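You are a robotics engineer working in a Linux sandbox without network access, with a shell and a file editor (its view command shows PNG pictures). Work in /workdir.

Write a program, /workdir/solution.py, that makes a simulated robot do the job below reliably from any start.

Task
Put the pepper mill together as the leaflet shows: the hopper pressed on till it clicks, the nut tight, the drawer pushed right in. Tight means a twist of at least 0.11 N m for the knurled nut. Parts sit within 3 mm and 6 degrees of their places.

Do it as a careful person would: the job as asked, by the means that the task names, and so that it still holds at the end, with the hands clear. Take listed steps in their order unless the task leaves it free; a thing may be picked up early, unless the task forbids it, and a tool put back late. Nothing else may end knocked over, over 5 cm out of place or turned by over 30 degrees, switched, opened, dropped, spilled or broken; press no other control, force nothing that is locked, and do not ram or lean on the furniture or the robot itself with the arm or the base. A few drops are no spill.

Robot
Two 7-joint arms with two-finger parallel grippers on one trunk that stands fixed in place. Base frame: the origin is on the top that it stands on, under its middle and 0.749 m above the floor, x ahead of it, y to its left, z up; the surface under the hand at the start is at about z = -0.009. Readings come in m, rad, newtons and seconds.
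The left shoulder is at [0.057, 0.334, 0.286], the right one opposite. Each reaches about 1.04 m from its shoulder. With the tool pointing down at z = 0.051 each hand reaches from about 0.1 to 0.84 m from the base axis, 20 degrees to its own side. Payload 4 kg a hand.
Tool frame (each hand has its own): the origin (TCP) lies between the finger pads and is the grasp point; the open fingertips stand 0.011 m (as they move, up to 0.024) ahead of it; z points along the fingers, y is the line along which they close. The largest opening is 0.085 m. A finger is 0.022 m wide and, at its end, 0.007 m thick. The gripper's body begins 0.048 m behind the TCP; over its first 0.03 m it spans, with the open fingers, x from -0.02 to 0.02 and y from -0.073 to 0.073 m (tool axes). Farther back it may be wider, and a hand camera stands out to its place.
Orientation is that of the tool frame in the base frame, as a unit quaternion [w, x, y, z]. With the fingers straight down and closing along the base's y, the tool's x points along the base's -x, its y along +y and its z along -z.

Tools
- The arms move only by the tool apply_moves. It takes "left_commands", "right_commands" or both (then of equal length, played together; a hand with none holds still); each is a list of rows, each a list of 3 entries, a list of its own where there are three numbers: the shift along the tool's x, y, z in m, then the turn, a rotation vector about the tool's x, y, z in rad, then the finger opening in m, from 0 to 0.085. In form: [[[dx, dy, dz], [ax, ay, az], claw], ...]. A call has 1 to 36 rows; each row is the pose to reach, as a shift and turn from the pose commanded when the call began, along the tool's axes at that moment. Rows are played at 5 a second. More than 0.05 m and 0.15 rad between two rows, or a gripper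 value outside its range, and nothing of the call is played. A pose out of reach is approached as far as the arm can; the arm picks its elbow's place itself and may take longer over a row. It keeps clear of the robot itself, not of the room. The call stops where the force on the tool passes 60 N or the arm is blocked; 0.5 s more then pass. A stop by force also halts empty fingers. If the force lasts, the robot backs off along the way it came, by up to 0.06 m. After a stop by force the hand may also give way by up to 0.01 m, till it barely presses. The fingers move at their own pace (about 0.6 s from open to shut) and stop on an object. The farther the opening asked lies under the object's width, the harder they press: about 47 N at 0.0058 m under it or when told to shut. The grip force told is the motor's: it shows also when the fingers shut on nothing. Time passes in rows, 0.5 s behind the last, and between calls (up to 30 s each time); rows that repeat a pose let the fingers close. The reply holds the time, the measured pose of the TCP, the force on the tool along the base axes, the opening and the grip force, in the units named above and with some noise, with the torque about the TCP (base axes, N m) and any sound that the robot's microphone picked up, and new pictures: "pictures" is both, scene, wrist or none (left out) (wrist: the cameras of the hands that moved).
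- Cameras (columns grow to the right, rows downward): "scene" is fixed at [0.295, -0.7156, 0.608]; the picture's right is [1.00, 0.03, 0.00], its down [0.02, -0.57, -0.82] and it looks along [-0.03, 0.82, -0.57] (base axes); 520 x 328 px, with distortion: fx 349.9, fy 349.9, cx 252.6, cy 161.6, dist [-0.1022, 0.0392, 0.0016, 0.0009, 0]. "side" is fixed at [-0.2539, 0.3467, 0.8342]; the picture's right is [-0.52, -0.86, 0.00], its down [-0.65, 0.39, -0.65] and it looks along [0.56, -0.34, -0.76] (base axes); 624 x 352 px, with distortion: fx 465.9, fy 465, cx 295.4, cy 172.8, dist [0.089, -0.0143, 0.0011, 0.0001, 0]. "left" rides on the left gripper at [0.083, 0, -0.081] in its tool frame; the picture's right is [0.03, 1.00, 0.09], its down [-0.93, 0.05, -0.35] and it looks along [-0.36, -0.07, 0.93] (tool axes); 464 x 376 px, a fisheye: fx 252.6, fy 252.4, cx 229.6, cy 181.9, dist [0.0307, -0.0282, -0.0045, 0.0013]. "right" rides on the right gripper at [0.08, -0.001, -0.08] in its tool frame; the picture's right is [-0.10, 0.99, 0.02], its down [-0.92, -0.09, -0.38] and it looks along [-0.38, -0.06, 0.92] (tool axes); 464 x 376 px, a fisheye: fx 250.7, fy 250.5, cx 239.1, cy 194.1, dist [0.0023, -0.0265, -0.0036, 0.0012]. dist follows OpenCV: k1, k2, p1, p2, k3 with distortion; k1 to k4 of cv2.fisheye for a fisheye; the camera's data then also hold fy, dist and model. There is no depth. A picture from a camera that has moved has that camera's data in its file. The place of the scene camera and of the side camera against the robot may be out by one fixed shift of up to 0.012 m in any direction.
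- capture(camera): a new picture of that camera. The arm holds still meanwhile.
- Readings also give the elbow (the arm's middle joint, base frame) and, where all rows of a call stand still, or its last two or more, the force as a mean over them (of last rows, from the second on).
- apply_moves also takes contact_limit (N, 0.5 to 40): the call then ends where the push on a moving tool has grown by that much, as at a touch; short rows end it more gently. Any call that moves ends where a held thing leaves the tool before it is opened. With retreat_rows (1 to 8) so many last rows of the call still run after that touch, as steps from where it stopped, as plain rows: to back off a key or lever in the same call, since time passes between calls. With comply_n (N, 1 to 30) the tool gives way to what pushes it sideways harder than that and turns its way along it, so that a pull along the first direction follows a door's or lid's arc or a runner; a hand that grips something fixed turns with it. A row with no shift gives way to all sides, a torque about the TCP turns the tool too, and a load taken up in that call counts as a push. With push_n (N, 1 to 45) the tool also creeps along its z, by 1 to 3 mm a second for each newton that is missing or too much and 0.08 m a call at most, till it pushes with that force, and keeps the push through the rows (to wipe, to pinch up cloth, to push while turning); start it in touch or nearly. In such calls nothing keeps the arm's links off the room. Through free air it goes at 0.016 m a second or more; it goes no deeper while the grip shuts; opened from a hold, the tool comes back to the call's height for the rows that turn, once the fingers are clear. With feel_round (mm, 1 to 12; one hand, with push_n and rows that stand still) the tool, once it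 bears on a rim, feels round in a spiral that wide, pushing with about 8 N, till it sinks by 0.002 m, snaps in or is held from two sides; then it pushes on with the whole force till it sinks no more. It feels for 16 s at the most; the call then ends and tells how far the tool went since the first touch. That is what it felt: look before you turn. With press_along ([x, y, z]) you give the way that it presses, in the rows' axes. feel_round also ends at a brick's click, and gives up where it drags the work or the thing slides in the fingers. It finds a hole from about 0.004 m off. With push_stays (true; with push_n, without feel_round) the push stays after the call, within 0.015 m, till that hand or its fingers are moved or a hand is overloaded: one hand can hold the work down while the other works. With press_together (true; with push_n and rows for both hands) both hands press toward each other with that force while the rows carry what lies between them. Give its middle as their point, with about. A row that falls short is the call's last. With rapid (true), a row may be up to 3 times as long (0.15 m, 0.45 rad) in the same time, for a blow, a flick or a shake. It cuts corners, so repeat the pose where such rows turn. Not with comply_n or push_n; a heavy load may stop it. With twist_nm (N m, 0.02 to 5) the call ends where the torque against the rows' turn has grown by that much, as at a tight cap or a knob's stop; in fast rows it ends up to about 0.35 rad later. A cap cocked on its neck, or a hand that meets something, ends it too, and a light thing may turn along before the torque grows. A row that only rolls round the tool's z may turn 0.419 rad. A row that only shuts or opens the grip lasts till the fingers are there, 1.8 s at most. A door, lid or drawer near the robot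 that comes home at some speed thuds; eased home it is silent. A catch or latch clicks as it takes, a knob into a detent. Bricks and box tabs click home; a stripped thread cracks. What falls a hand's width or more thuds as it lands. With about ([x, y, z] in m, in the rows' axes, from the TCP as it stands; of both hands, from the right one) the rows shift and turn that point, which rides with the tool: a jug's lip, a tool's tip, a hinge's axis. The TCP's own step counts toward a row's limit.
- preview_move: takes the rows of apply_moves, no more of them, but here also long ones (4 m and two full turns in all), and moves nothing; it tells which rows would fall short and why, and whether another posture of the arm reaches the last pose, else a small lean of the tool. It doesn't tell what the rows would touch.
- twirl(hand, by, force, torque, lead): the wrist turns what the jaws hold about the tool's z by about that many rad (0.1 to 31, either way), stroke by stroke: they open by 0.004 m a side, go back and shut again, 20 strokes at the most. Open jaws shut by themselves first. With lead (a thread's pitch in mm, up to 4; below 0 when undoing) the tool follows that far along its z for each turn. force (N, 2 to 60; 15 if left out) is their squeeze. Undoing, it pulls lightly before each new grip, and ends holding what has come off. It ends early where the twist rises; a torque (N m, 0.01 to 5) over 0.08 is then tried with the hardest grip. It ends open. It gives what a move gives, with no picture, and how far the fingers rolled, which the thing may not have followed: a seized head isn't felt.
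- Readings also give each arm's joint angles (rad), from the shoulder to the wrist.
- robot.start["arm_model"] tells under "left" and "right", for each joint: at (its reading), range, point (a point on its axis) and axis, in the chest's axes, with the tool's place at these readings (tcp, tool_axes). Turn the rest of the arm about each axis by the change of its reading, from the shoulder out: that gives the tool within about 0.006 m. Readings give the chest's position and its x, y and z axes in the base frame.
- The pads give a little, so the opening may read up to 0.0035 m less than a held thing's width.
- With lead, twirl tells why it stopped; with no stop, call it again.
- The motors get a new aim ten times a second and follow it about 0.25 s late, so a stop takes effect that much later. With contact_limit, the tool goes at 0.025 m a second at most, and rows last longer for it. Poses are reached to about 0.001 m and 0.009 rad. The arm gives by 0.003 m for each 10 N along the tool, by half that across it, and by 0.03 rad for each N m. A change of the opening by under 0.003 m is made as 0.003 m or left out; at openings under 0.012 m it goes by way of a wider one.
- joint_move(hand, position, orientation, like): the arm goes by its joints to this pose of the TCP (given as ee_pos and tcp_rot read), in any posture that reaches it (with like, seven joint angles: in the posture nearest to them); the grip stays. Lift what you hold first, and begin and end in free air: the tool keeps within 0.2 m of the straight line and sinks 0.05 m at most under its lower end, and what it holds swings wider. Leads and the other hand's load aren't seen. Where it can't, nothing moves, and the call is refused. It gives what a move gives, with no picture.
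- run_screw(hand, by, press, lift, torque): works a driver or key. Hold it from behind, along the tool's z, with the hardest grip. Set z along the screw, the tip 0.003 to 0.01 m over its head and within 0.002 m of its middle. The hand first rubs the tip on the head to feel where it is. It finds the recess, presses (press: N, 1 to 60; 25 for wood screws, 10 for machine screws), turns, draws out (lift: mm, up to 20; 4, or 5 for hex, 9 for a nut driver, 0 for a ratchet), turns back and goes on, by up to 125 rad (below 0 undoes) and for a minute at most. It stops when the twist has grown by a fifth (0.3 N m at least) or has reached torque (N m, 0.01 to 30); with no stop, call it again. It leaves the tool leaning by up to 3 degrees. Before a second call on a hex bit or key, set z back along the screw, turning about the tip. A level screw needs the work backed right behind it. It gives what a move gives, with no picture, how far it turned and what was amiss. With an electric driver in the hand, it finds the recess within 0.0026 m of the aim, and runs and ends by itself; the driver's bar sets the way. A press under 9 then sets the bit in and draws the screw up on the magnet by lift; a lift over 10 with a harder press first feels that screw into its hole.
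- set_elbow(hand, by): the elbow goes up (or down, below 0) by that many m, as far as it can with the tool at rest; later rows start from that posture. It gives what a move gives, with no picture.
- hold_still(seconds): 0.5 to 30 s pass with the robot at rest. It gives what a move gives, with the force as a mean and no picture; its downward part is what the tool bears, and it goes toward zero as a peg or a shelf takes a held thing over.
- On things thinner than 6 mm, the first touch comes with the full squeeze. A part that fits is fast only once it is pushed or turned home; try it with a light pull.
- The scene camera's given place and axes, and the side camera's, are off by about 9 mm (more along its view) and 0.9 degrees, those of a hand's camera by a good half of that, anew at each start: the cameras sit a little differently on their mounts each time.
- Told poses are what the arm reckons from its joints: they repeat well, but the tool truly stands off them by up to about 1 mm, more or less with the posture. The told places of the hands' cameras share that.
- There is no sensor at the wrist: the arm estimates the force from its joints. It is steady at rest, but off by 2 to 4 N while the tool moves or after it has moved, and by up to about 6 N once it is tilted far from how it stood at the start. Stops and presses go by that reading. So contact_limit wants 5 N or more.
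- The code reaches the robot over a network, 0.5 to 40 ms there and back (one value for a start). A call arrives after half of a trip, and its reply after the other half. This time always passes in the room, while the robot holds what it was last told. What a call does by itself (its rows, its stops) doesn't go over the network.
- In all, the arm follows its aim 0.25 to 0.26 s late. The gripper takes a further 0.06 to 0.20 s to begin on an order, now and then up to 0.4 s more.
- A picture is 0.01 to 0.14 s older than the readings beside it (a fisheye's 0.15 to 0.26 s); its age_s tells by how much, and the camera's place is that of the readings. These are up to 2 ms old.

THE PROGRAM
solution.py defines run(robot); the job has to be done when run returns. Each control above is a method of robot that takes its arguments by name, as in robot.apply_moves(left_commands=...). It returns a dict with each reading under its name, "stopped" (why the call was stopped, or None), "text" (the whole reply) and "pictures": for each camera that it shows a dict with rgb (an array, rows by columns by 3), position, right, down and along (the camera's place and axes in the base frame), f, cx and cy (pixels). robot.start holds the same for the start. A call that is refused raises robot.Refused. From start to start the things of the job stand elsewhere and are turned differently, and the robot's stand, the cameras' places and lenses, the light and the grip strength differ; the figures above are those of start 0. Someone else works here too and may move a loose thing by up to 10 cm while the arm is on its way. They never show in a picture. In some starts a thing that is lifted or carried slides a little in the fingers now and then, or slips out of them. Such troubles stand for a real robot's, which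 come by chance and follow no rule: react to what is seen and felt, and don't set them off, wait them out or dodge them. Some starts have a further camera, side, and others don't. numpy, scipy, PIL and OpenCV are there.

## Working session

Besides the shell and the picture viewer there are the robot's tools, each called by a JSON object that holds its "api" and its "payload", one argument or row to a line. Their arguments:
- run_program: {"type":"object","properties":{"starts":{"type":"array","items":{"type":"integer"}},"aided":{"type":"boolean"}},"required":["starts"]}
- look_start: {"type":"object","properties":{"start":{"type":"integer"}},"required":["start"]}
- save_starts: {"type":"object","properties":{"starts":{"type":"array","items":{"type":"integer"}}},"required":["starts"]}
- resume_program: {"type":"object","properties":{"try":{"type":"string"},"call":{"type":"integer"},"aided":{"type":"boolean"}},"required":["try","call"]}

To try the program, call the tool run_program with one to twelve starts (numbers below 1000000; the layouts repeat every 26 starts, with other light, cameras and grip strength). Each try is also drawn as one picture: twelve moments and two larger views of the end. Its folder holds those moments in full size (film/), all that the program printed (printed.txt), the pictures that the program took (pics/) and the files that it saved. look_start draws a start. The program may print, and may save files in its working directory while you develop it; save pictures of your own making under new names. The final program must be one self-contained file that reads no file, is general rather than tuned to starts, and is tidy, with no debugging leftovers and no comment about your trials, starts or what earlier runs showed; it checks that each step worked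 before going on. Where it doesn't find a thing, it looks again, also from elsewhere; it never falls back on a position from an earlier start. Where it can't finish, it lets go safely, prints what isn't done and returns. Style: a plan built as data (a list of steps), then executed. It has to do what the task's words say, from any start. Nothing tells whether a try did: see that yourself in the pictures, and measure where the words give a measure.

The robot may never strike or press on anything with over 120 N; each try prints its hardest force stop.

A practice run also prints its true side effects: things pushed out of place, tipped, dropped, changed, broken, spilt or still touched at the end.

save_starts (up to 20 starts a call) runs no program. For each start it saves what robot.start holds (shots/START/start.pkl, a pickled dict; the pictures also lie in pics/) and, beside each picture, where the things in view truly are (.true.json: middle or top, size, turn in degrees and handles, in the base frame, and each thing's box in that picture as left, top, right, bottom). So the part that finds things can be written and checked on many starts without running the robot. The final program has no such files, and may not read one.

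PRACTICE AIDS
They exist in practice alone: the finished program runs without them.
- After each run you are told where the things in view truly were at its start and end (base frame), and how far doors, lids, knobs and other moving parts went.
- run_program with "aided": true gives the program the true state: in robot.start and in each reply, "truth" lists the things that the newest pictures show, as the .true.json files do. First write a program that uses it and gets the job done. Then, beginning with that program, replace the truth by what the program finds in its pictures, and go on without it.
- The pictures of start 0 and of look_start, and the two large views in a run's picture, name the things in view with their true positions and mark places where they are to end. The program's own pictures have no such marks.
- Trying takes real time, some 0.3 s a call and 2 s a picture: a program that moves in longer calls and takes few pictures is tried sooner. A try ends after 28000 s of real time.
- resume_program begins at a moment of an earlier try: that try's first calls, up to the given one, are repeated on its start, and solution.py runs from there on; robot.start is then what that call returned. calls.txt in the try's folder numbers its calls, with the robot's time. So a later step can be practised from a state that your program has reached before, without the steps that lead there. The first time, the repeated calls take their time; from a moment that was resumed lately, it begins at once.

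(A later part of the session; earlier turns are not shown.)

{"api": "run_program", "payload": {
  "starts": [46,47,48,49,50,51,54,55,56,57,58,59],
  "aided": true
}}

```text
start 46: the program did not end by itself; ended at 106 s after 75 calls; force stops 0; side effects: none; picture: runs/045_start46/film.png
truly, at the start (base frame, m): pepper mill case middle [0.33, 0.072, 0.036], turned 38.0 degrees; grinder spindle middle [0.161, 0.075, 0.048], turned -35.0 degrees; burr ring middle [0.351, 0.399, 0.007], turned -26.0 degrees; hopper lid middle [0.132, 0.181, 0.003], turned 105.0 degrees; crank middle [0.389, 0.196, 0.014], turned 109.0 degrees; pepper drawer middle [0.299, 0.208, 0.015], turned 83.0 degrees; brass hopper middle [0.181, 0.358, 0.014], turned -27.0 degrees; knurled nut middle [0.354, 0.275, 0.006], turned -125.0 degrees; pepper mill leaflet middle [0.595, 0.178, 0.14], turned -108.0 degrees; spindle block middle [0.161, 0.075, 0.007], turned -117.0 degrees; pillar candle middle [0.334, -0.228, 0.032], turned -100.0 degrees; brass finial middle [0.242, -0.18, 0.009], turned -71.0 degrees; brass finial middle [0.203, -0.157, 0.009], turned -80.0 degrees; brass finial middle [0.274, -0.216, 0.009], turned -51.0 degrees; brass finial middle [0.193, -0.202, 0.009], turned -82.0 degrees; wide pane middle [0.293, -0.306, 0.057], turned -43.0 degrees
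truly, at the end (base frame, m): pepper mill case middle [0.33, 0.072, 0.036], turned 38.0 degrees; grinder spindle middle [0.161, 0.075, 0.048], turned -35.0 degrees; burr ring middle [0.351, 0.399, 0.007], turned -26.0 degrees; hopper lid middle [0.132, 0.181, 0.003], turned 105.0 degrees; crank middle [0.389, 0.196, 0.014], turned 109.0 degrees; pepper drawer middle [0.299, 0.208, 0.015], turned 83.0 degrees; brass hopper middle [0.181, 0.358, 0.014], turned -27.0 degrees; knurled nut middle [0.354, 0.275, 0.006], turned -125.0 degrees; brass finial middle [0.203, -0.157, 0.009], turned -80.0 degrees; spindle block middle [0.161, 0.075, 0.007], turned -117.0 degrees; brass finial middle [0.242, -0.18, 0.009], turned -71.0 degrees; brass finial middle [0.193, -0.202, 0.009], turned -82.0 degrees; brass finial middle [0.274, -0.216, 0.009], turned -51.0 degrees; pillar candle middle [0.334, -0.228, 0.032], turned -100.0 degrees; wide pane middle [0.293, -0.306, 0.057], turned -43.0 degrees; wide pane middle [0.266, -0.335, 0.057], turned -43.0 degrees

start 47: the program did not end by itself; ended at 108 s after 75 calls; force stops 0; side effects: none; picture: runs/045_start47/film.png
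truly, at the start (base frame, m): pepper mill case middle [0.117, -0.168, 0.033], turned 110.0 degrees; grinder spindle middle [0.175, -0.292, 0.045], turned -2.0 degrees; burr ring middle [0.338, 0.005, 0.003], turned -174.0 degrees; hopper lid middle [0.259, -0.123, -0.001], turned -178.0 degrees; crank middle [0.355, -0.295, 0.01], turned 172.0 degrees; pepper drawer middle [0.16, -0.009, 0.011], turned 34.0 degrees; brass hopper middle [0.049, 0.171, 0.01], turned -63.0 degrees; knurled nut middle [0.318, -0.226, 0.002], turned -19.0 degrees; pepper mill leaflet middle [0.563, -0.054, 0.135], turned -84.0 degrees; wide pane middle [0.361, -0.53, 0.054], turned -24.0 degrees; pillar candle middle [0.372, -0.419, 0.029], turned -87.0 degrees; wide pane middle [0.344, -0.567, 0.054], turned -24.0 degrees; narrow pane middle [0.327, -0.604, 0.054], turned -24.0 degrees; brass finial middle [0.313, -0.392, 0.004], turned -131.0 degrees; narrow pane middle [0.31, -0.641, 0.054], turned -24.0 degrees; brass finial middle [0.288, -0.478, 0.004], turned -73.0 degrees
truly, at the end (base frame, m): pepper mill case middle [0.117, -0.168, 0.033], turned 110.0 degrees; grinder spindle middle [0.175, -0.292, 0.045], turned -2.0 degrees; burr ring middle [0.338, 0.005, 0.003], turned -174.0 degrees; hopper lid middle [0.259, -0.123, -0.001], turned -178.0 degrees; crank middle [0.355, -0.295, 0.01], turned 172.0 degrees; pepper drawer middle [0.16, -0.009, 0.011], turned 34.0 degrees; brass hopper middle [0.049, 0.171, 0.01], turned -63.0 degrees; knurled nut middle [0.318, -0.226, 0.002], turned -19.0 degrees; spindle block middle [0.175, -0.292, 0.004], turned -134.0 degrees

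start 48: the program ran to its end; ended at 1254 s after 722 calls; force stops 0; side effects: none; picture: runs/045_start48/film.png
truly, at the start (base frame, m): pepper mill case middle [0.228, 0.045, 0.032], turned 172.0 degrees; grinder spindle middle [0.192, -0.162, 0.044], turned -53.0 degrees; burr ring middle [0.369, 0.096, 0.002], turned 115.0 degrees; hopper lid middle [0.372, -0.085, -0.002], turned 11.0 degrees; crank middle [0.288, -0.249, 0.009], turned -15.0 degrees; pepper drawer middle [0.32, 0.192, 0.01], turned -114.0 degrees; brass hopper middle [0.199, 0.26, 0.009], turned 141.0 degrees; knurled nut middle [0.103, 0.069, 0.001], turned 114.0 degrees; pepper mill leaflet middle [0.56, -0.009, 0.134], turned -90.0 degrees; pillar candle middle [0.366, -0.334, 0.027], turned -45.0 degrees; spindle block middle [0.192, -0.162, 0.002], turned -79.0 degrees; brass finial middle [0.289, -0.349, 0.002], turned -49.0 degrees; brass finial middle [0.206, -0.299, 0.002], turned -83.0 degrees
truly, at the end (base frame, m): pepper mill case middle [0.232, 0.043, 0.032], turned 171.0 degrees; burr ring middle [0.232, 0.044, 0.072], turned -152.0 degrees; hopper lid middle [0.232, 0.043, 0.111], turned 80.0 degrees; crank middle [0.203, 0.05, 0.132], turned 169.0 degrees; pepper drawer middle [0.234, 0.059, 0.02], turned 171.0 degrees; brass hopper middle [0.232, 0.043, 0.089], turned -25.0 degrees; knurled nut middle [0.231, 0.044, 0.135], turned -51.0 degrees
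The pepper mill is put together.

start 49: the program ran to its end; ended at 1362 s after 807 calls; force stops 0; side effects: none; picture: runs/045_start49/film.png
truly, at the start (base frame, m): pepper mill case middle [0.362, -0.243, 0.03], turned 175.0 degrees; grinder spindle middle [0.155, -0.167, 0.042], turned -87.0 degrees; burr ring middle [0.173, 0.273, 0.0], turned 42.0 degrees; hopper lid middle [0.149, -0.056, -0.004], turned -150.0 degrees; crank middle [0.306, -0.01, 0.007], turned -160.0 degrees; pepper drawer middle [0.226, 0.062, 0.008], turned -164.0 degrees; brass hopper middle [0.193, 0.198, 0.007], turned -76.0 degrees; knurled nut middle [0.089, 0.16, -0.001], turned -72.0 degrees; pepper mill leaflet middle [0.543, -0.111, 0.134], turned -91.0 degrees; pillar candle middle [0.275, -0.339, 0.025], turned -70.0 degrees; brass finial middle [0.211, -0.328, 0.0], turned -79.0 degrees; wide pane middle [0.204, -0.456, 0.053], turned 8.0 degrees; brass finial middle [0.215, -0.382, 0.0], turned -103.0 degrees; brass finial middle [0.159, -0.275, 0.0], turned -68.0 degrees; spindle block middle [0.155, -0.167, 0.001], turned -122.0 degrees
truly, at the end (base frame, m): pepper mill case middle [0.369, -0.248, 0.03], turned 168.0 degrees; grinder spindle middle [0.369, -0.247, 0.085], turned -100.0 degrees; hopper lid middle [0.369, -0.247, 0.107], turned -78.0 degrees; crank middle [0.34, -0.242, 0.127], turned 169.0 degrees; pepper drawer middle [0.373, -0.233, 0.018], turned 168.0 degrees; brass hopper middle [0.369, -0.248, 0.085], turned -5.0 degrees; knurled nut middle [0.368, -0.247, 0.13], turned -41.0 degrees
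the burr ring in the case: the burr ring has been moved
The pepper mill is put together.

start 50: the program ran to its end; ended at 1721 s after 1107 calls; force stops 0; side effects: none; picture: runs/045_start50/film.png
truly, at the start (base frame, m): pepper mill case middle [0.437, -0.113, 0.031], turned 89.0 degrees; grinder spindle middle [0.443, -0.239, 0.043], turned 88.0 degrees; burr ring middle [0.326, -0.076, 0.001], turned 92.0 degrees; hopper lid middle [0.53, -0.071, -0.003], turned 24.0 degrees; crank middle [0.608, -0.256, 0.008], turned 172.0 degrees; pepper drawer middle [0.319, -0.203, 0.009], turned 64.0 degrees; brass hopper middle [0.041, -0.162, 0.008], turned -81.0 degrees; knurled nut middle [0.266, -0.043, 0.0], turned 29.0 degrees; spindle block middle [0.443, -0.239, 0.001], turned 12.0 degrees; pepper mill leaflet middle [0.442, 0.195, 0.116], turned 13.0 degrees; pillar candle middle [0.695, -0.009, 0.024], turned 46.0 degrees; brass finial middle [0.652, -0.166, 0.002], turned 38.0 degrees
truly, at the end (base frame, m): pepper mill case middle [0.439, -0.114, 0.031], turned 89.0 degrees; grinder spindle middle [0.439, -0.114, 0.086], turned 83.0 degrees; burr ring middle [0.439, -0.114, 0.07], turned 102.0 degrees; hopper lid middle [0.439, -0.114, 0.108], turned -1.0 degrees; crank middle [0.47, -0.117, 0.126], turned -7.0 degrees; pepper drawer middle [0.319, -0.203, 0.009], turned 64.0 degrees; brass hopper middle [0.439, -0.114, 0.086], turned -136.0 degrees; knurled nut middle [0.376, -0.092, 0.001], turned 150.0 degrees
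the crank on the spindle's square: the part slipped out of the right hand
the nut on the thread: the part slipped out of the left hand
the nut on the thread: there is no way to take the nut
the nut on the thread: the nut is not where it was seen
the nut on the thread: there is no way to take the nut
the nut on the thread: there is no way to take the nut
the nut on the thread: there is no way to take the nut
the nut on the thread: there is no way to take the nut
the nut on the thread: there is no way to take the nut
the nut on the thread: there is no way to take the nut
the nut on the thread: the nut is not between the fingers as it should be
the nut on the thread: there is no way to take the nut
the nut on the thread: the nut is not where it was seen
Not done: the nut on the thread; the nut tight; the crank pointing as on the leaflet; the drawer in its opening; the drawer right in

start 51: the program did not end by itself; ended at 111 s after 76 calls; force stops 0; side effects: none; picture: runs/045_start51/film.png
truly, at the start (base frame, m): pepper mill case middle [0.658, -0.007, 0.033], turned 63.0 degrees; grinder spindle middle [0.407, 0.219, 0.045], turned 174.0 degrees; burr ring middle [0.478, 0.158, 0.004], turned -118.0 degrees; hopper lid middle [0.475, 0.065, 0.0], turned 86.0 degrees; crank middle [0.45, -0.053, 0.011], turned 26.0 degrees; pepper drawer middle [0.64, 0.125, 0.012], turned -155.0 degrees; brass hopper middle [0.897, 0.137, 0.011], turned -12.0 degrees; knurled nut middle [0.695, 0.288, 0.003], turned -73.0 degrees; spindle block middle [0.407, 0.219, 0.005], turned 157.0 degrees; pepper mill leaflet middle [0.546, -0.235, 0.124], turned 176.0 degrees; brass finial middle [0.243, 0.162, 0.006], turned 176.0 degrees; brass finial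 middle [0.244, 0.068, 0.006], turned -170.0 degrees; brass finial middle [0.154, 0.157, 0.006], turned 176.0 degrees
truly, at the end (base frame, m): pepper mill case middle [0.658, -0.007, 0.033], turned 63.0 degrees; grinder spindle middle [0.407, 0.219, 0.045], turned 174.0 degrees; burr ring middle [0.478, 0.158, 0.004], turned -118.0 degrees; hopper lid middle [0.475, 0.065, 0.0], turned 86.0 degrees; crank middle [0.45, -0.053, 0.011], turned 26.0 degrees; pepper drawer middle [0.64, 0.125, 0.012], turned -155.0 degrees; brass hopper middle [0.897, 0.137, 0.011], turned -12.0 degrees; knurled nut middle [0.695, 0.288, 0.003], turned -73.0 degrees; pillar candle middle [0.139, 0.033, 0.026], turned 123.0 degrees; wide pane middle [0.09, 0.112, 0.054], turned -94.0 degrees; wide pane middle [0.051, 0.114, 0.054], turned -94.0 degrees; brass finial middle [0.244, 0.068, 0.006], turned -170.0 degrees; narrow pane middle [0.011, 0.117, 0.054], turned -94.0 degrees; brass finial middle [0.151, 0.107, 0.006], turned 176.0 degrees; narrow pane middle [-0.028, 0.119, 0.054], turned -94.0 degrees; brass finial middle [0.154, 0.157, 0.006], turned 176.0 degrees

start 54: the program did not end by itself; ended at 107 s after 75 calls; force stops 0; side effects: none; picture: runs/045_start54/film.png
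truly, at the start (base frame, m): pepper mill case middle [0.283, -0.009, 0.033], turned -105.0 degrees; grinder spindle middle [0.076, -0.109, 0.046], turned 142.0 degrees; burr ring middle [0.254, 0.22, 0.002], turned 100.0 degrees; hopper lid middle [0.111, 0.092, -0.002], turned -9.0 degrees; crank middle [0.369, -0.259, 0.009], turned 161.0 degrees; pepper drawer middle [0.284, 0.112, 0.011], turned -143.0 degrees; brass hopper middle [0.034, 0.173, 0.009], turned -130.0 degrees; knurled nut middle [0.23, 0.306, 0.001], turned 20.0 degrees; pepper mill leaflet middle [0.521, 0.129, 0.122], turned -70.0 degrees; pillar candle middle [0.366, -0.328, 0.027], turned -31.0 degrees; brass finial middle [0.279, -0.275, 0.002], turned -38.0 degrees; brass finial middle [0.179, -0.244, 0.002], turned -64.0 degrees; brass finial middle [0.239, -0.358, 0.002], turned -86.0 degrees; wide pane middle [0.241, -0.411, 0.058], turned 4.0 degrees; brass finial middle [0.189, -0.362, 0.002], turned -86.0 degrees
truly, at the end (base frame, m): pepper mill case middle [0.283, -0.009, 0.033], turned -105.0 degrees; grinder spindle middle [0.076, -0.109, 0.046], turned 142.0 degrees; burr ring middle [0.254, 0.22, 0.002], turned 100.0 degrees; hopper lid middle [0.111, 0.092, -0.002], turned -9.0 degrees; crank middle [0.369, -0.259, 0.009], turned 161.0 degrees; pepper drawer middle [0.284, 0.112, 0.011], turned -143.0 degrees; brass hopper middle [0.034, 0.173, 0.009], turned -130.0 degrees; knurled nut middle [0.23, 0.306, 0.001], turned 20.0 degrees; spindle block middle [0.076, -0.109, 0.002], turned -65.0 degrees; brass finial middle [0.179, -0.244, 0.002], turned -64.0 degrees; brass finial middle [0.279, -0.275, 0.002], turned -38.0 degrees

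start 55: the program ran to its end; ended at 1846 s after 1179 calls; force stops 0; side effects: none; picture: runs/045_start55/film.png
truly, at the start (base frame, m): pepper mill case middle [0.246, -0.098, 0.035], turned 106.0 degrees; grinder spindle middle [0.185, -0.241, 0.048], turned -74.0 degrees; burr ring middle [0.36, 0.119, 0.003], turned -75.0 degrees; hopper lid middle [0.378, -0.102, -0.001], turned -26.0 degrees; crank middle [0.288, -0.316, 0.01], turned -179.0 degrees; pepper drawer middle [0.187, 0.015, 0.012], turned -5.0 degrees; brass hopper middle [0.059, 0.149, 0.01], turned -94.0 degrees; knurled nut middle [0.078, -0.06, 0.002], turned 107.0 degrees; pillar candle middle [0.349, -0.391, 0.028], turned -44.0 degrees; pepper mill leaflet middle [0.548, -0.072, 0.132], turned -86.0 degrees; brass finial middle [0.272, -0.387, 0.003], turned -82.0 degrees; brass finial middle [0.277, -0.461, 0.003], turned -85.0 degrees; wide pane middle [0.243, -0.525, 0.051], turned 3.0 degrees; brass finial middle [0.218, -0.398, 0.003], turned -74.0 degrees; brass finial middle [0.227, -0.466, 0.003], turned -85.0 degrees; wide pane middle [0.245, -0.564, 0.051], turned 3.0 degrees
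truly, at the end (base frame, m): pepper mill case middle [0.134, -0.261, 0.035], turned 148.0 degrees; grinder spindle middle [0.134, -0.261, 0.094], turned -121.0 degrees; burr ring middle [0.134, -0.261, 0.077], turned -1.0 degrees; hopper lid middle [0.134, -0.261, 0.117], turned 20.0 degrees; crank middle [0.106, -0.244, 0.139], turned 148.0 degrees; pepper drawer middle [0.177, -0.192, 0.017], turned 148.0 degrees; brass hopper middle [0.134, -0.261, 0.094], turned -17.0 degrees; knurled nut middle [0.133, -0.26, 0.142], turned 53.0 degrees
the drawer right in: the drawer is not right in
the drawer right in: the drawer is not right in
the drawer right in: the drawer is not right in
the drawer right in: the drawer is not right in
the drawer right in: the case was not where it had been seen
the drawer right in: the drawer is not right in
the drawer right in: the case was not where it had been seen
the drawer right in: the case was not where it had been seen
the drawer right in: the drawer is not right in
the drawer right in: the drawer is not right in
the drawer right in: the drawer is not right in
the drawer right in: the drawer is not right in
Not done: the drawer right in

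start 56: the program ran to its end; ended at 2066 s after 1253 calls; force stops 0; side effects: none; picture: runs/045_start56/film.png
truly, at the start (base frame, m): pepper mill case middle [0.381, 0.068, 0.032], turned -160.0 degrees; grinder spindle middle [0.27, -0.152, 0.044], turned 49.0 degrees; burr ring middle [0.38, -0.065, 0.003], turned 122.0 degrees; hopper lid middle [0.134, -0.004, -0.001], turned -107.0 degrees; crank middle [0.231, -0.266, 0.01], turned -63.0 degrees; pepper drawer middle [0.108, 0.115, 0.011], turned -23.0 degrees; brass hopper middle [0.229, 0.368, 0.01], turned 86.0 degrees; knurled nut middle [0.229, 0.085, 0.002], turned 0.0 degrees; pepper mill leaflet middle [0.565, -0.084, 0.136], turned -94.0 degrees; spindle block middle [0.27, -0.152, 0.004], turned -101.0 degrees; brass finial middle [0.305, -0.322, 0.005], turned -77.0 degrees; pillar candle middle [0.354, -0.407, 0.028], turned -81.0 degrees; brass finial middle [0.279, -0.392, 0.005], turned -81.0 degrees; brass finial middle [0.234, -0.38, 0.005], turned -106.0 degrees; brass finial middle [0.18, -0.334, 0.005], turned -35.0 degrees; wide pane middle [0.259, -0.47, 0.055], turned 43.0 degrees
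truly, at the end (base frame, m): pepper mill case middle [0.384, 0.06, 0.032], turned -164.0 degrees; grinder spindle middle [0.384, 0.06, 0.086], turned 102.0 degrees; burr ring middle [0.384, 0.06, 0.07], turned -130.0 degrees; hopper lid middle [0.384, 0.06, 0.107], turned 3.0 degrees; crank middle [0.356, 0.052, 0.127], turned -164.0 degrees; pepper drawer middle [0.381, 0.074, 0.021], turned -164.0 degrees; brass hopper middle [0.384, 0.06, 0.086], turned 113.0 degrees; knurled nut middle [0.383, 0.06, 0.13], turned -82.0 degrees
the hopper on the case: the part slipped out of the right hand
the hopper on the case: the right arm found no way
the hopper on the case: the part slipped out of the right hand
the lid on the hopper: the part slipped out of the right hand
the crank on the spindle's square: the part slipped out of the left hand
The pepper mill is put together.

start 57: the program ran to its end; ended at 1369 s after 824 calls; force stops 0; side effects: none; picture: runs/045_start57/film.png
truly, at the start (base frame, m): pepper mill case middle [0.353, -0.203, 0.037], turned 124.0 degrees; grinder spindle middle [0.182, -0.293, 0.049], turned 104.0 degrees; burr ring middle [0.206, -0.093, 0.007], turned 170.0 degrees; hopper lid middle [0.368, -0.321, 0.003], turned -7.0 degrees; crank middle [0.246, -0.189, 0.014], turned -130.0 degrees; pepper drawer middle [0.215, 0.004, 0.015], turned 51.0 degrees; brass hopper middle [0.284, 0.199, 0.014], turned -29.0 degrees; knurled nut middle [0.227, 0.115, 0.006], turned 163.0 degrees; pepper mill leaflet middle [0.543, -0.15, 0.134], turned -92.0 degrees; pillar candle middle [0.297, -0.456, 0.028], turned -73.0 degrees; brass finial middle [0.244, -0.418, 0.007], turned -62.0 degrees; spindle block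 middle [0.182, -0.293, 0.007], turned -91.0 degrees; brass finial middle [0.188, -0.39, 0.007], turned -88.0 degrees; brass finial middle [0.236, -0.5, 0.007], turned -110.0 degrees; wide pane middle [0.193, -0.565, 0.059], turned 0.0 degrees
truly, at the end (base frame, m): pepper mill case middle [0.351, -0.088, 0.037], turned 166.0 degrees; grinder spindle middle [0.351, -0.088, 0.093], turned 167.0 degrees; burr ring middle [0.351, -0.088, 0.077], turned -98.0 degrees; hopper lid middle [0.351, -0.088, 0.116], turned 50.0 degrees; crank middle [0.322, -0.08, 0.137], turned 165.0 degrees; pepper drawer middle [0.356, -0.073, 0.025], turned 166.0 degrees; brass hopper middle [0.351, -0.088, 0.094], turned 48.0 degrees; knurled nut middle [0.35, -0.088, 0.14], turned -140.0 degrees
The pepper mill is put together.

start 58: the program ran to its end; ended at 1337 s after 811 calls; force stops 0; side effects: none; picture: runs/045_start58/film.png
truly, at the start (base frame, m): pepper mill case middle [0.305, -0.131, 0.04], turned -174.0 degrees; grinder spindle middle [0.334, -0.264, 0.053], turned 30.0 degrees; burr ring middle [0.258, 0.165, 0.009], turned 62.0 degrees; hopper lid middle [0.146, -0.255, 0.004], turned 168.0 degrees; crank middle [0.214, -0.352, 0.016], turned -179.0 degrees; pepper drawer middle [0.105, -0.094, 0.017], turned 127.0 degrees; brass hopper middle [0.049, 0.132, 0.016], turned -154.0 degrees; knurled nut middle [0.271, -0.006, 0.008], turned 15.0 degrees; pillar candle middle [0.377, -0.472, 0.031], turned -47.0 degrees; pepper mill leaflet middle [0.545, -0.203, 0.126], turned -83.0 degrees; wide pane middle [0.276, -0.567, 0.065], turned 2.0 degrees; spindle block middle [0.334, -0.264, 0.009], turned -75.0 degrees; brass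 finial middle [0.293, -0.504, 0.009], turned -88.0 degrees; brass finial middle [0.253, -0.417, 0.009], turned -94.0 degrees; wide pane middle [0.277, -0.612, 0.065], turned 2.0 degrees; brass finial middle [0.225, -0.516, 0.009], turned -88.0 degrees
truly, at the end (base frame, m): pepper mill case middle [0.296, -0.149, 0.04], turned 180.0 degrees; grinder spindle middle [0.297, -0.149, 0.098], turned -179.0 degrees; burr ring middle [0.297, -0.149, 0.081], turned 155.0 degrees; hopper lid middle [0.297, -0.149, 0.121], turned -59.0 degrees; crank middle [0.266, -0.15, 0.143], turned -180.0 degrees; pepper drawer middle [0.296, -0.133, 0.028], turned 180.0 degrees; brass hopper middle [0.296, -0.149, 0.099], turned -81.0 degrees; knurled nut middle [0.297, -0.149, 0.146], turned -140.0 degrees
The pepper mill is put together.

start 59: the program ran to its end; ended at 1842 s after 1134 calls; force stops 0; side effects: none; picture: runs/045_start59/film.png
truly, at the start (base frame, m): pepper mill case middle [0.303, -0.189, 0.03], turned 21.0 degrees; grinder spindle middle [0.16, -0.107, 0.042], turned -9.0 degrees; burr ring middle [0.091, 0.035, 0.0], turned -88.0 degrees; hopper lid middle [0.3, -0.048, -0.005], turned 126.0 degrees; crank middle [0.086, -0.215, 0.007], turned 22.0 degrees; pepper drawer middle [0.176, -0.002, 0.008], turned 47.0 degrees; brass hopper middle [0.233, 0.214, 0.007], turned 142.0 degrees; knurled nut middle [0.107, 0.183, -0.001], turned 128.0 degrees; pillar candle middle [0.337, -0.393, 0.023], turned -53.0 degrees; wide pane middle [0.221, -0.468, 0.055], turned 3.0 degrees; wide pane middle [0.223, -0.512, 0.055], turned 3.0 degrees; pepper mill leaflet middle [0.505, -0.114, 0.116], turned -81.0 degrees; narrow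 pane middle [0.226, -0.556, 0.055], turned 3.0 degrees; narrow pane middle [0.228, -0.6, 0.055], turned 3.0 degrees; brass finial middle [0.219, -0.414, 0.0], turned -87.0 degrees; brass finial middle [0.247, -0.327, 0.0], turned -64.0 degrees
truly, at the end (base frame, m): pepper mill case middle [0.316, -0.197, 0.03], turned 147.0 degrees; grinder spindle middle [0.316, -0.197, 0.086], turned -33.0 degrees; burr ring middle [0.316, -0.198, 0.07], turned -18.0 degrees; hopper lid middle [0.316, -0.197, 0.109], turned -169.0 degrees; crank middle [0.291, -0.181, 0.129], turned 147.0 degrees; pepper drawer middle [0.176, -0.002, 0.008], turned 47.0 degrees; brass hopper middle [0.316, -0.197, 0.087], turned -41.0 degrees; knurled nut middle [0.315, -0.197, 0.132], turned -84.0 degrees
the burr ring in the case: the burr ring is not between the fingers as it should be
the drawer in its opening: there is no way to take the drawer
the drawer in its opening: there is no way to take the drawer
the drawer in its opening: there is no way to take the drawer
the drawer in its opening: there is no way to take the drawer
the drawer in its opening: there is no way to take the drawer
the drawer in its opening: there is no way to take the drawer
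the drawer in its opening: there is no way to take the drawer
the drawer in its opening: there is no way to take the drawer
the drawer in its opening: there is no way to take the drawer
the drawer in its opening: there is no way to take the drawer
the drawer in its opening: there is no way to take the drawer
the drawer in its opening: there is no way to take the drawer
Not done: the drawer in its opening; the drawer right in
```

```bash
cd /workdir; ls runs | tail -15; for s in 46 47 51 54; do echo == $s; ls runs/045_start$s; tail -5 runs/045_start$s/printed.txt; tail -3 runs/045_start$s/calls.txt | cut -c1-200; done; free -m; nproc
```

```text
044_start43
044_start44
044_start45
045_start46
045_start47
045_start48
045_start49
045_start50
045_start51
045_start54
045_start55
045_start56
045_start57
045_start58
045_start59
== 46
calls.txt
film
film.png
pics
printed.txt
solution.py
73 105.4 s apply_moves
74 106.1 s apply_moves
75 106.2 s capture
== 47
calls.txt
film
film.png
pics
printed.txt
solution.py
73 107.8 s apply_moves
74 108.5 s apply_moves
75 108.5 s capture
== 51
calls.txt
film
film.png
pics
printed.txt
solution.py
74 110.1 s apply_moves
75 110.8 s apply_moves
76 110.8 s capture
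== 54
calls.txt
film
film.png
pics
printed.txt
solution.py
73 106.0 s apply_moves
74 106.7 s apply_moves
75 106.7 s capture
               total        used        free      shared  buff/cache   available
Mem:            3983         344        3508          13         361        3638
Swap:              0           0           0
2
```

```bash
cd /workdir/dev; wc -l src/* *.py *.sh; cat debug.py; cat off.py; cat build.sh; cat resume.sh; cat lg.sh ev.sh
```

```text
   152 src/10_geometry.py
   288 src/20_arm.py
   198 src/30_view.py
    82 src/40_shapes.py
   170 src/45_parts.py
   380 src/50_scene.py
   481 src/60_hands.py
   543 src/70_steps.py
    59 base0.py
    45 base1.py
    20 camu.py
    47 collect.py
    38 dat.py
    50 debug.py
    10 e1.py
    20 e10.py
    17 e11.py
    29 e12.py
    19 e13.py
    13 e14.py
    17 e2.py
    23 e3.py
    24 e4.py
    20 e5.py
    18 e6.py
    18 e7.py
    11 e8.py
    16 e9.py
    10 ed.py
    22 handfit.py
    11 kp.py
    22 lay.py
    14 mont.py
    20 nuts.py
    34 off.py
     5 showdata.py
    13 t1.py
    25 t10.py
    10 t11.py
    15 t2.py
     9 t3.py
    65 t4.py
    17 t5.py
    27 t6.py
     7 t7.py
    17 t8.py
    22 t9.py
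    16 tab.py
    31 x_drop.py
    32 x_lay.py
    27 x_prev.py
     4 build.sh
     3 ev.sh
     3 lg.sh
     4 par.sh
    24 resume.sh
  3317 total


import pickle,traceback,time
np.set_printoptions(precision=2,suppress=True,linewidth=170,legacy='1.25')
LOG=[];CALLS=[0];KEPT=[];TRUTH={};BREAK={}
TN={CASE:'pepper mill case',DRAWER:'pepper drawer',BLOCK:'spindle block',HOPPER:'brass hopper',LID:'hopper lid',CRANK:'crank',RING:'burr ring',NUT:'knurled nut',SPINDLE:'grinder spindle',STAND:'spindle block'}
KEY={f:(k.name if f is k else f'{k.name}#{i}') for k in TN if k is not STAND for i,f in enumerate([k]+k.forms)};KN={v:k for k,v in KEY.items()}
KN['spindle in its block']=KN['spindle#1']=STAND
def note(*a): LOG.append(f"[{CALLS[0]}] "+' '.join(str(x) for x in a))
def keep(H,arm,picture,hidden):
    h=H.held
    KEPT.append(dict(call=CALLS[0],cam=arm.name,picture=dict(picture),hidden=hidden,tool=arm.tool,width=arm.width,gauge=H.scene.gauge.copy(),truth=dict(TRUTH),
        places={KEY[k]:f.copy() for k,f in H.scene.places.items()},mounted={k.name:f.copy() for k,f in H.scene.mounted.items()},held=h and (h.kind.name,h.tool.copy())))
    if h and TN[h.kind] in TRUTH:
        t=TRUTH[TN[h.kind]];P=h.kind.shape.points;c=carry(h.frame,[(P.min(0)+P.max(0))/2*H.scene.size])[0]
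        note('  in hand',len(KEPT)-1,h.kind.name,(t['centre']-c)@arm.tool[:3,:3]*1000,'tilt',t['tilt'])
def check(H,k):
    if k not in TN:
        t=TRUTH.get(TN[k.part]);P=k.part.shape.points
        return t and note('  err',KEY[k],(carry(H.scene.pose_of(k),[middle_of(P)*H.scene.size])[0]-t['centre'])*1000,'tilt',t['tilt'],round(np.degrees(tilt_of(k.within))))
    if TN[k] not in TRUTH: return
    t=TRUTH[TN[k]];y=np.radians(t['yaw']);c=np.array(t['centre']);f=H.scene.places[k]
    if k is CRANK: c=c-(t['size'][0]-t['size'][1])/2*level(y)
    if k in(DRAWER,CASE): y-=np.pi/2
    if k is DRAWER: c=c-0.0095*level(y)
    c[2]=t['foot_top_z'][0];note('  err',k.name,(f[:3,3]-c)*1000,round(np.degrees(wrap(yaw_of(f)-y)),1) if k.sides else '')
def logged(rig,control):
    CALLS[0]+=1;r=rig.reply
    for t in r.get('truth',[]): TRUTH[t['name']]=t
    odd=[k for k in r if 'reach' in k or 'short' in k]
    if odd or r.get('heard') or (r['stopped'] and 'as much as was asked' not in r['stopped']): note('  >',control,r['stopped'],odd,r.get('heard',''),*([a.tool[:3,3] for a in rig.arms if len(a.load)]),r['time'])
_run=run
STATES={}
_carry=carry_out
def carry_out(A,step):
    n=(PLAN+[FINISH]).index(step);sc=A.scene
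    if not A.held:
        STATES[n]=dict(call=CALLS[0],gauge=sc.gauge.copy(),known=sc.known.copy(),boards=[(b.frame,b.half) for b in sc.boards],
            places={KEY[k]:f.copy() for k,f in sc.places.items()},lost={KEY[k]:f for k,f in sc.lost.items()},heard=A.rig.heard,mounted={k.name:f.copy() for k,f in sc.mounted.items()},worker=A.worker and A.worker.name,
            claws=[a.claw for a in A.rig.arms],readings={k:v for k,v in A.rig.readings.items() if k!='pictures'},
            extra={k:copy.deepcopy(v) for k,v in vars(A).items() if k not in('rig','scene','worker','held','barred','unsteady')})
        if sc.clutter: STATES['clutter']=dict(sides=sc.clutter.sides,gaps=np.float16(sc.clutter.gaps))
    return _carry(A,step)
def run(robot):
    t=time.process_time()
    try: _run(robot)
    except Exception:
        LOG.append(traceback.format_exc());print("CRASH",[l[:150] for l in traceback.format_exc().split("\n") if l.startswith("  File")][-2:])
    finally:
        note('cpu',time.process_time()-t);open('log.txt','w').write('\n'.join(LOG)+'\n');pickle.dump(KEPT,open('kept.pkl','wb'));pickle.dump(STATES,open('states.pkl','wb'))
import pickle,sys,glob,numpy as np,cv2
sys.path.insert(0,'/workdir/dev')
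for f in sorted(glob.glob('/workdir/dev/src/*.py'))+['/workdir/dev/debug.py']: exec(compile(open(f).read(),f,'exec'))
class Fake:
    def __init__(s,n=0): s.start=pickle.load(open(f'/workdir/shots/{n}/start.pkl','rb'))
def kept(run): return pickle.load(open(f'/workdir/runs/{run}/kept.pkl','rb'))
def kview(k,sc): return View(k['picture'],sc.gauge[:6] if k['cam']=='left' else sc.gauge[6:12],k['hidden'])
def kscene(k):
    A=Assembler(Fake());sc=A.scene;sc.gauge[:]=k['gauge'];sc.places={KN[n]:f for n,f in k['places'].items()};sc.mounted={KN[n]:f for n,f in k['mounted'].items()}
    return A,sc
def state(run,n):
    S=pickle.load(open(run if '/' in run else f'/workdir/runs/{run}/states.pkl','rb'));s=S[n]
    A=Assembler(Fake());sc=A.scene;A.rig.readings.update(s['readings'])
    sc.gauge[:]=s['gauge'];sc.known=s['known'];sc.boards=[Solid(*b) for b in s['boards']]
    sc.places={KN[k]:f for k,f in s['places'].items()};sc.mounted={KN[k]:f for k,f in s['mounted'].items()}
    sc.clutter=Clutter.__new__(Clutter);sc.clutter.sides=S['clutter']['sides'];sc.clutter.gaps=np.float64(S['clutter']['gaps'])
    for a in A.rig.arms:
        if a.name==s['worker']: A.worker=a
    return A,sc
def crop(v,c,half,n=300,pts=None,g=0.75,text=''):
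    u=v.project(np.array(c,float));r=half/length(np.array(c)-v.place)*v.focal[0];k=n/2/r
    M=np.array([[k,0,n/2-k*u[0]],[0,k,n/2-k*u[1]]])
    im=cv2.warpAffine(np.ascontiguousarray(v.rgb[:,:,::-1]),M,(n,n),flags=cv2.INTER_CUBIC)
    im=np.uint8(255*np.clip(im/max(1,np.percentile(im,99)),0,1)**g)
    for P,col in (pts or []):
        for q in P: cv2.circle(im,tuple(int(round(x*8)) for x in M@[q[0],q[1],1]),8,col,-1,cv2.LINE_AA,3)
    cv2.putText(im,text,(3,13),0,0.45,(0,0,255),1)
    return im
def outline(v,sc,shape,f):
    P=shape.outline(carry(np.linalg.inv(f),[v.place])[0]/sc.size)[0];u=v.project(carry(f,P*sc.size));return u[sample(v.usable,u)>0.99]
def show(ims,cols=5,path='/tmp/m.png'):
    ims=list(ims);cols=min(cols,len(ims))
    while len(ims)%cols: ims.append(ims[0]*0)
    cv2.imwrite(path,np.vstack([np.hstack(ims[i:i+cols]) for i in range(0,len(ims),cols)]))
#!/bin/bash
cd /workdir
if [ "$1" = final ]; then cat dev/src/*.py | grep -v '# DEBUG$' > solution.py; else cat dev/src/*.py dev/debug.py $1 > solution.py; fi
python -c "import solution" && wc -l solution.py; rm -rf __pycache__
#!/bin/bash
# usage: resume.sh runs/NNN_startS step [laststep]
cd /workdir
cat > /tmp/res.py <<P
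def _run(robot):
    S=pickle.load(open('/workdir/$1/states.pkl','rb'));s=S[$2]
    start=dict(s['readings']);start.update(robot.start)
    class R:
        def __getattr__(self,k): return start if k=='start' else getattr(robot,k)
    A=Assembler(R());sc=A.scene;K=KN;CALLS[0]=s['call']
    sc.gauge[:]=s['gauge'];sc.known=s['known'];sc.boards=[Solid(*b) for b in s['boards']]
    sc.places={K[k]:f for k,f in s['places'].items()};sc.mounted={K[k]:f for k,f in s['mounted'].items()}
    sc.clutter=Clutter.__new__(Clutter);sc.clutter.sides=S['clutter']['sides'];sc.clutter.gaps=np.float64(S['clutter']['gaps'])
    for a,c in zip(A.rig.arms,s['claws']):
        a.claw=c
        if a.name==s['worker']: A.worker=a
    vars(A).update(s['extra']);A.rig.heard=s['heard'];sc.lost={K[k]:f for k,f in s['lost'].items()}
    if 'experiment' in globals(): return experiment(A)
    for step in (PLAN+[FINISH])[$2:${3:-99}+1]:
        if not carry_out(A,step): break
P
cat /tmp/res.py $4 > /tmp/res2.py
dev/build.sh /tmp/res2.py
python -c "import pickle;print('call',pickle.load(open('/workdir/$1/states.pkl','rb'))[$2]['call'])"
#!/bin/bash
# lg.sh run from to  : condensed log between call numbers
awk -v a=${2:-0} -v b=${3:-99999} '{n=$1; gsub(/[\[\]]/,"",n); if(n+0>=a && n+0<=b || $1 !~ /^\[/) print}' /workdir/runs/$1/log.txt | grep -v 'joint_move None' | grep -Ev "${4:-XXXX}" | cut -c1-200
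#!/bin/bash
# ev.sh run : events
grep -E "DROP|FOUND|  short|!! |passed its limit|blocked" /workdir/runs/$1/log.txt | grep -v "test drop\|DROP\[" | cut -c1-${2:-130} | tail -${3:-30}
```

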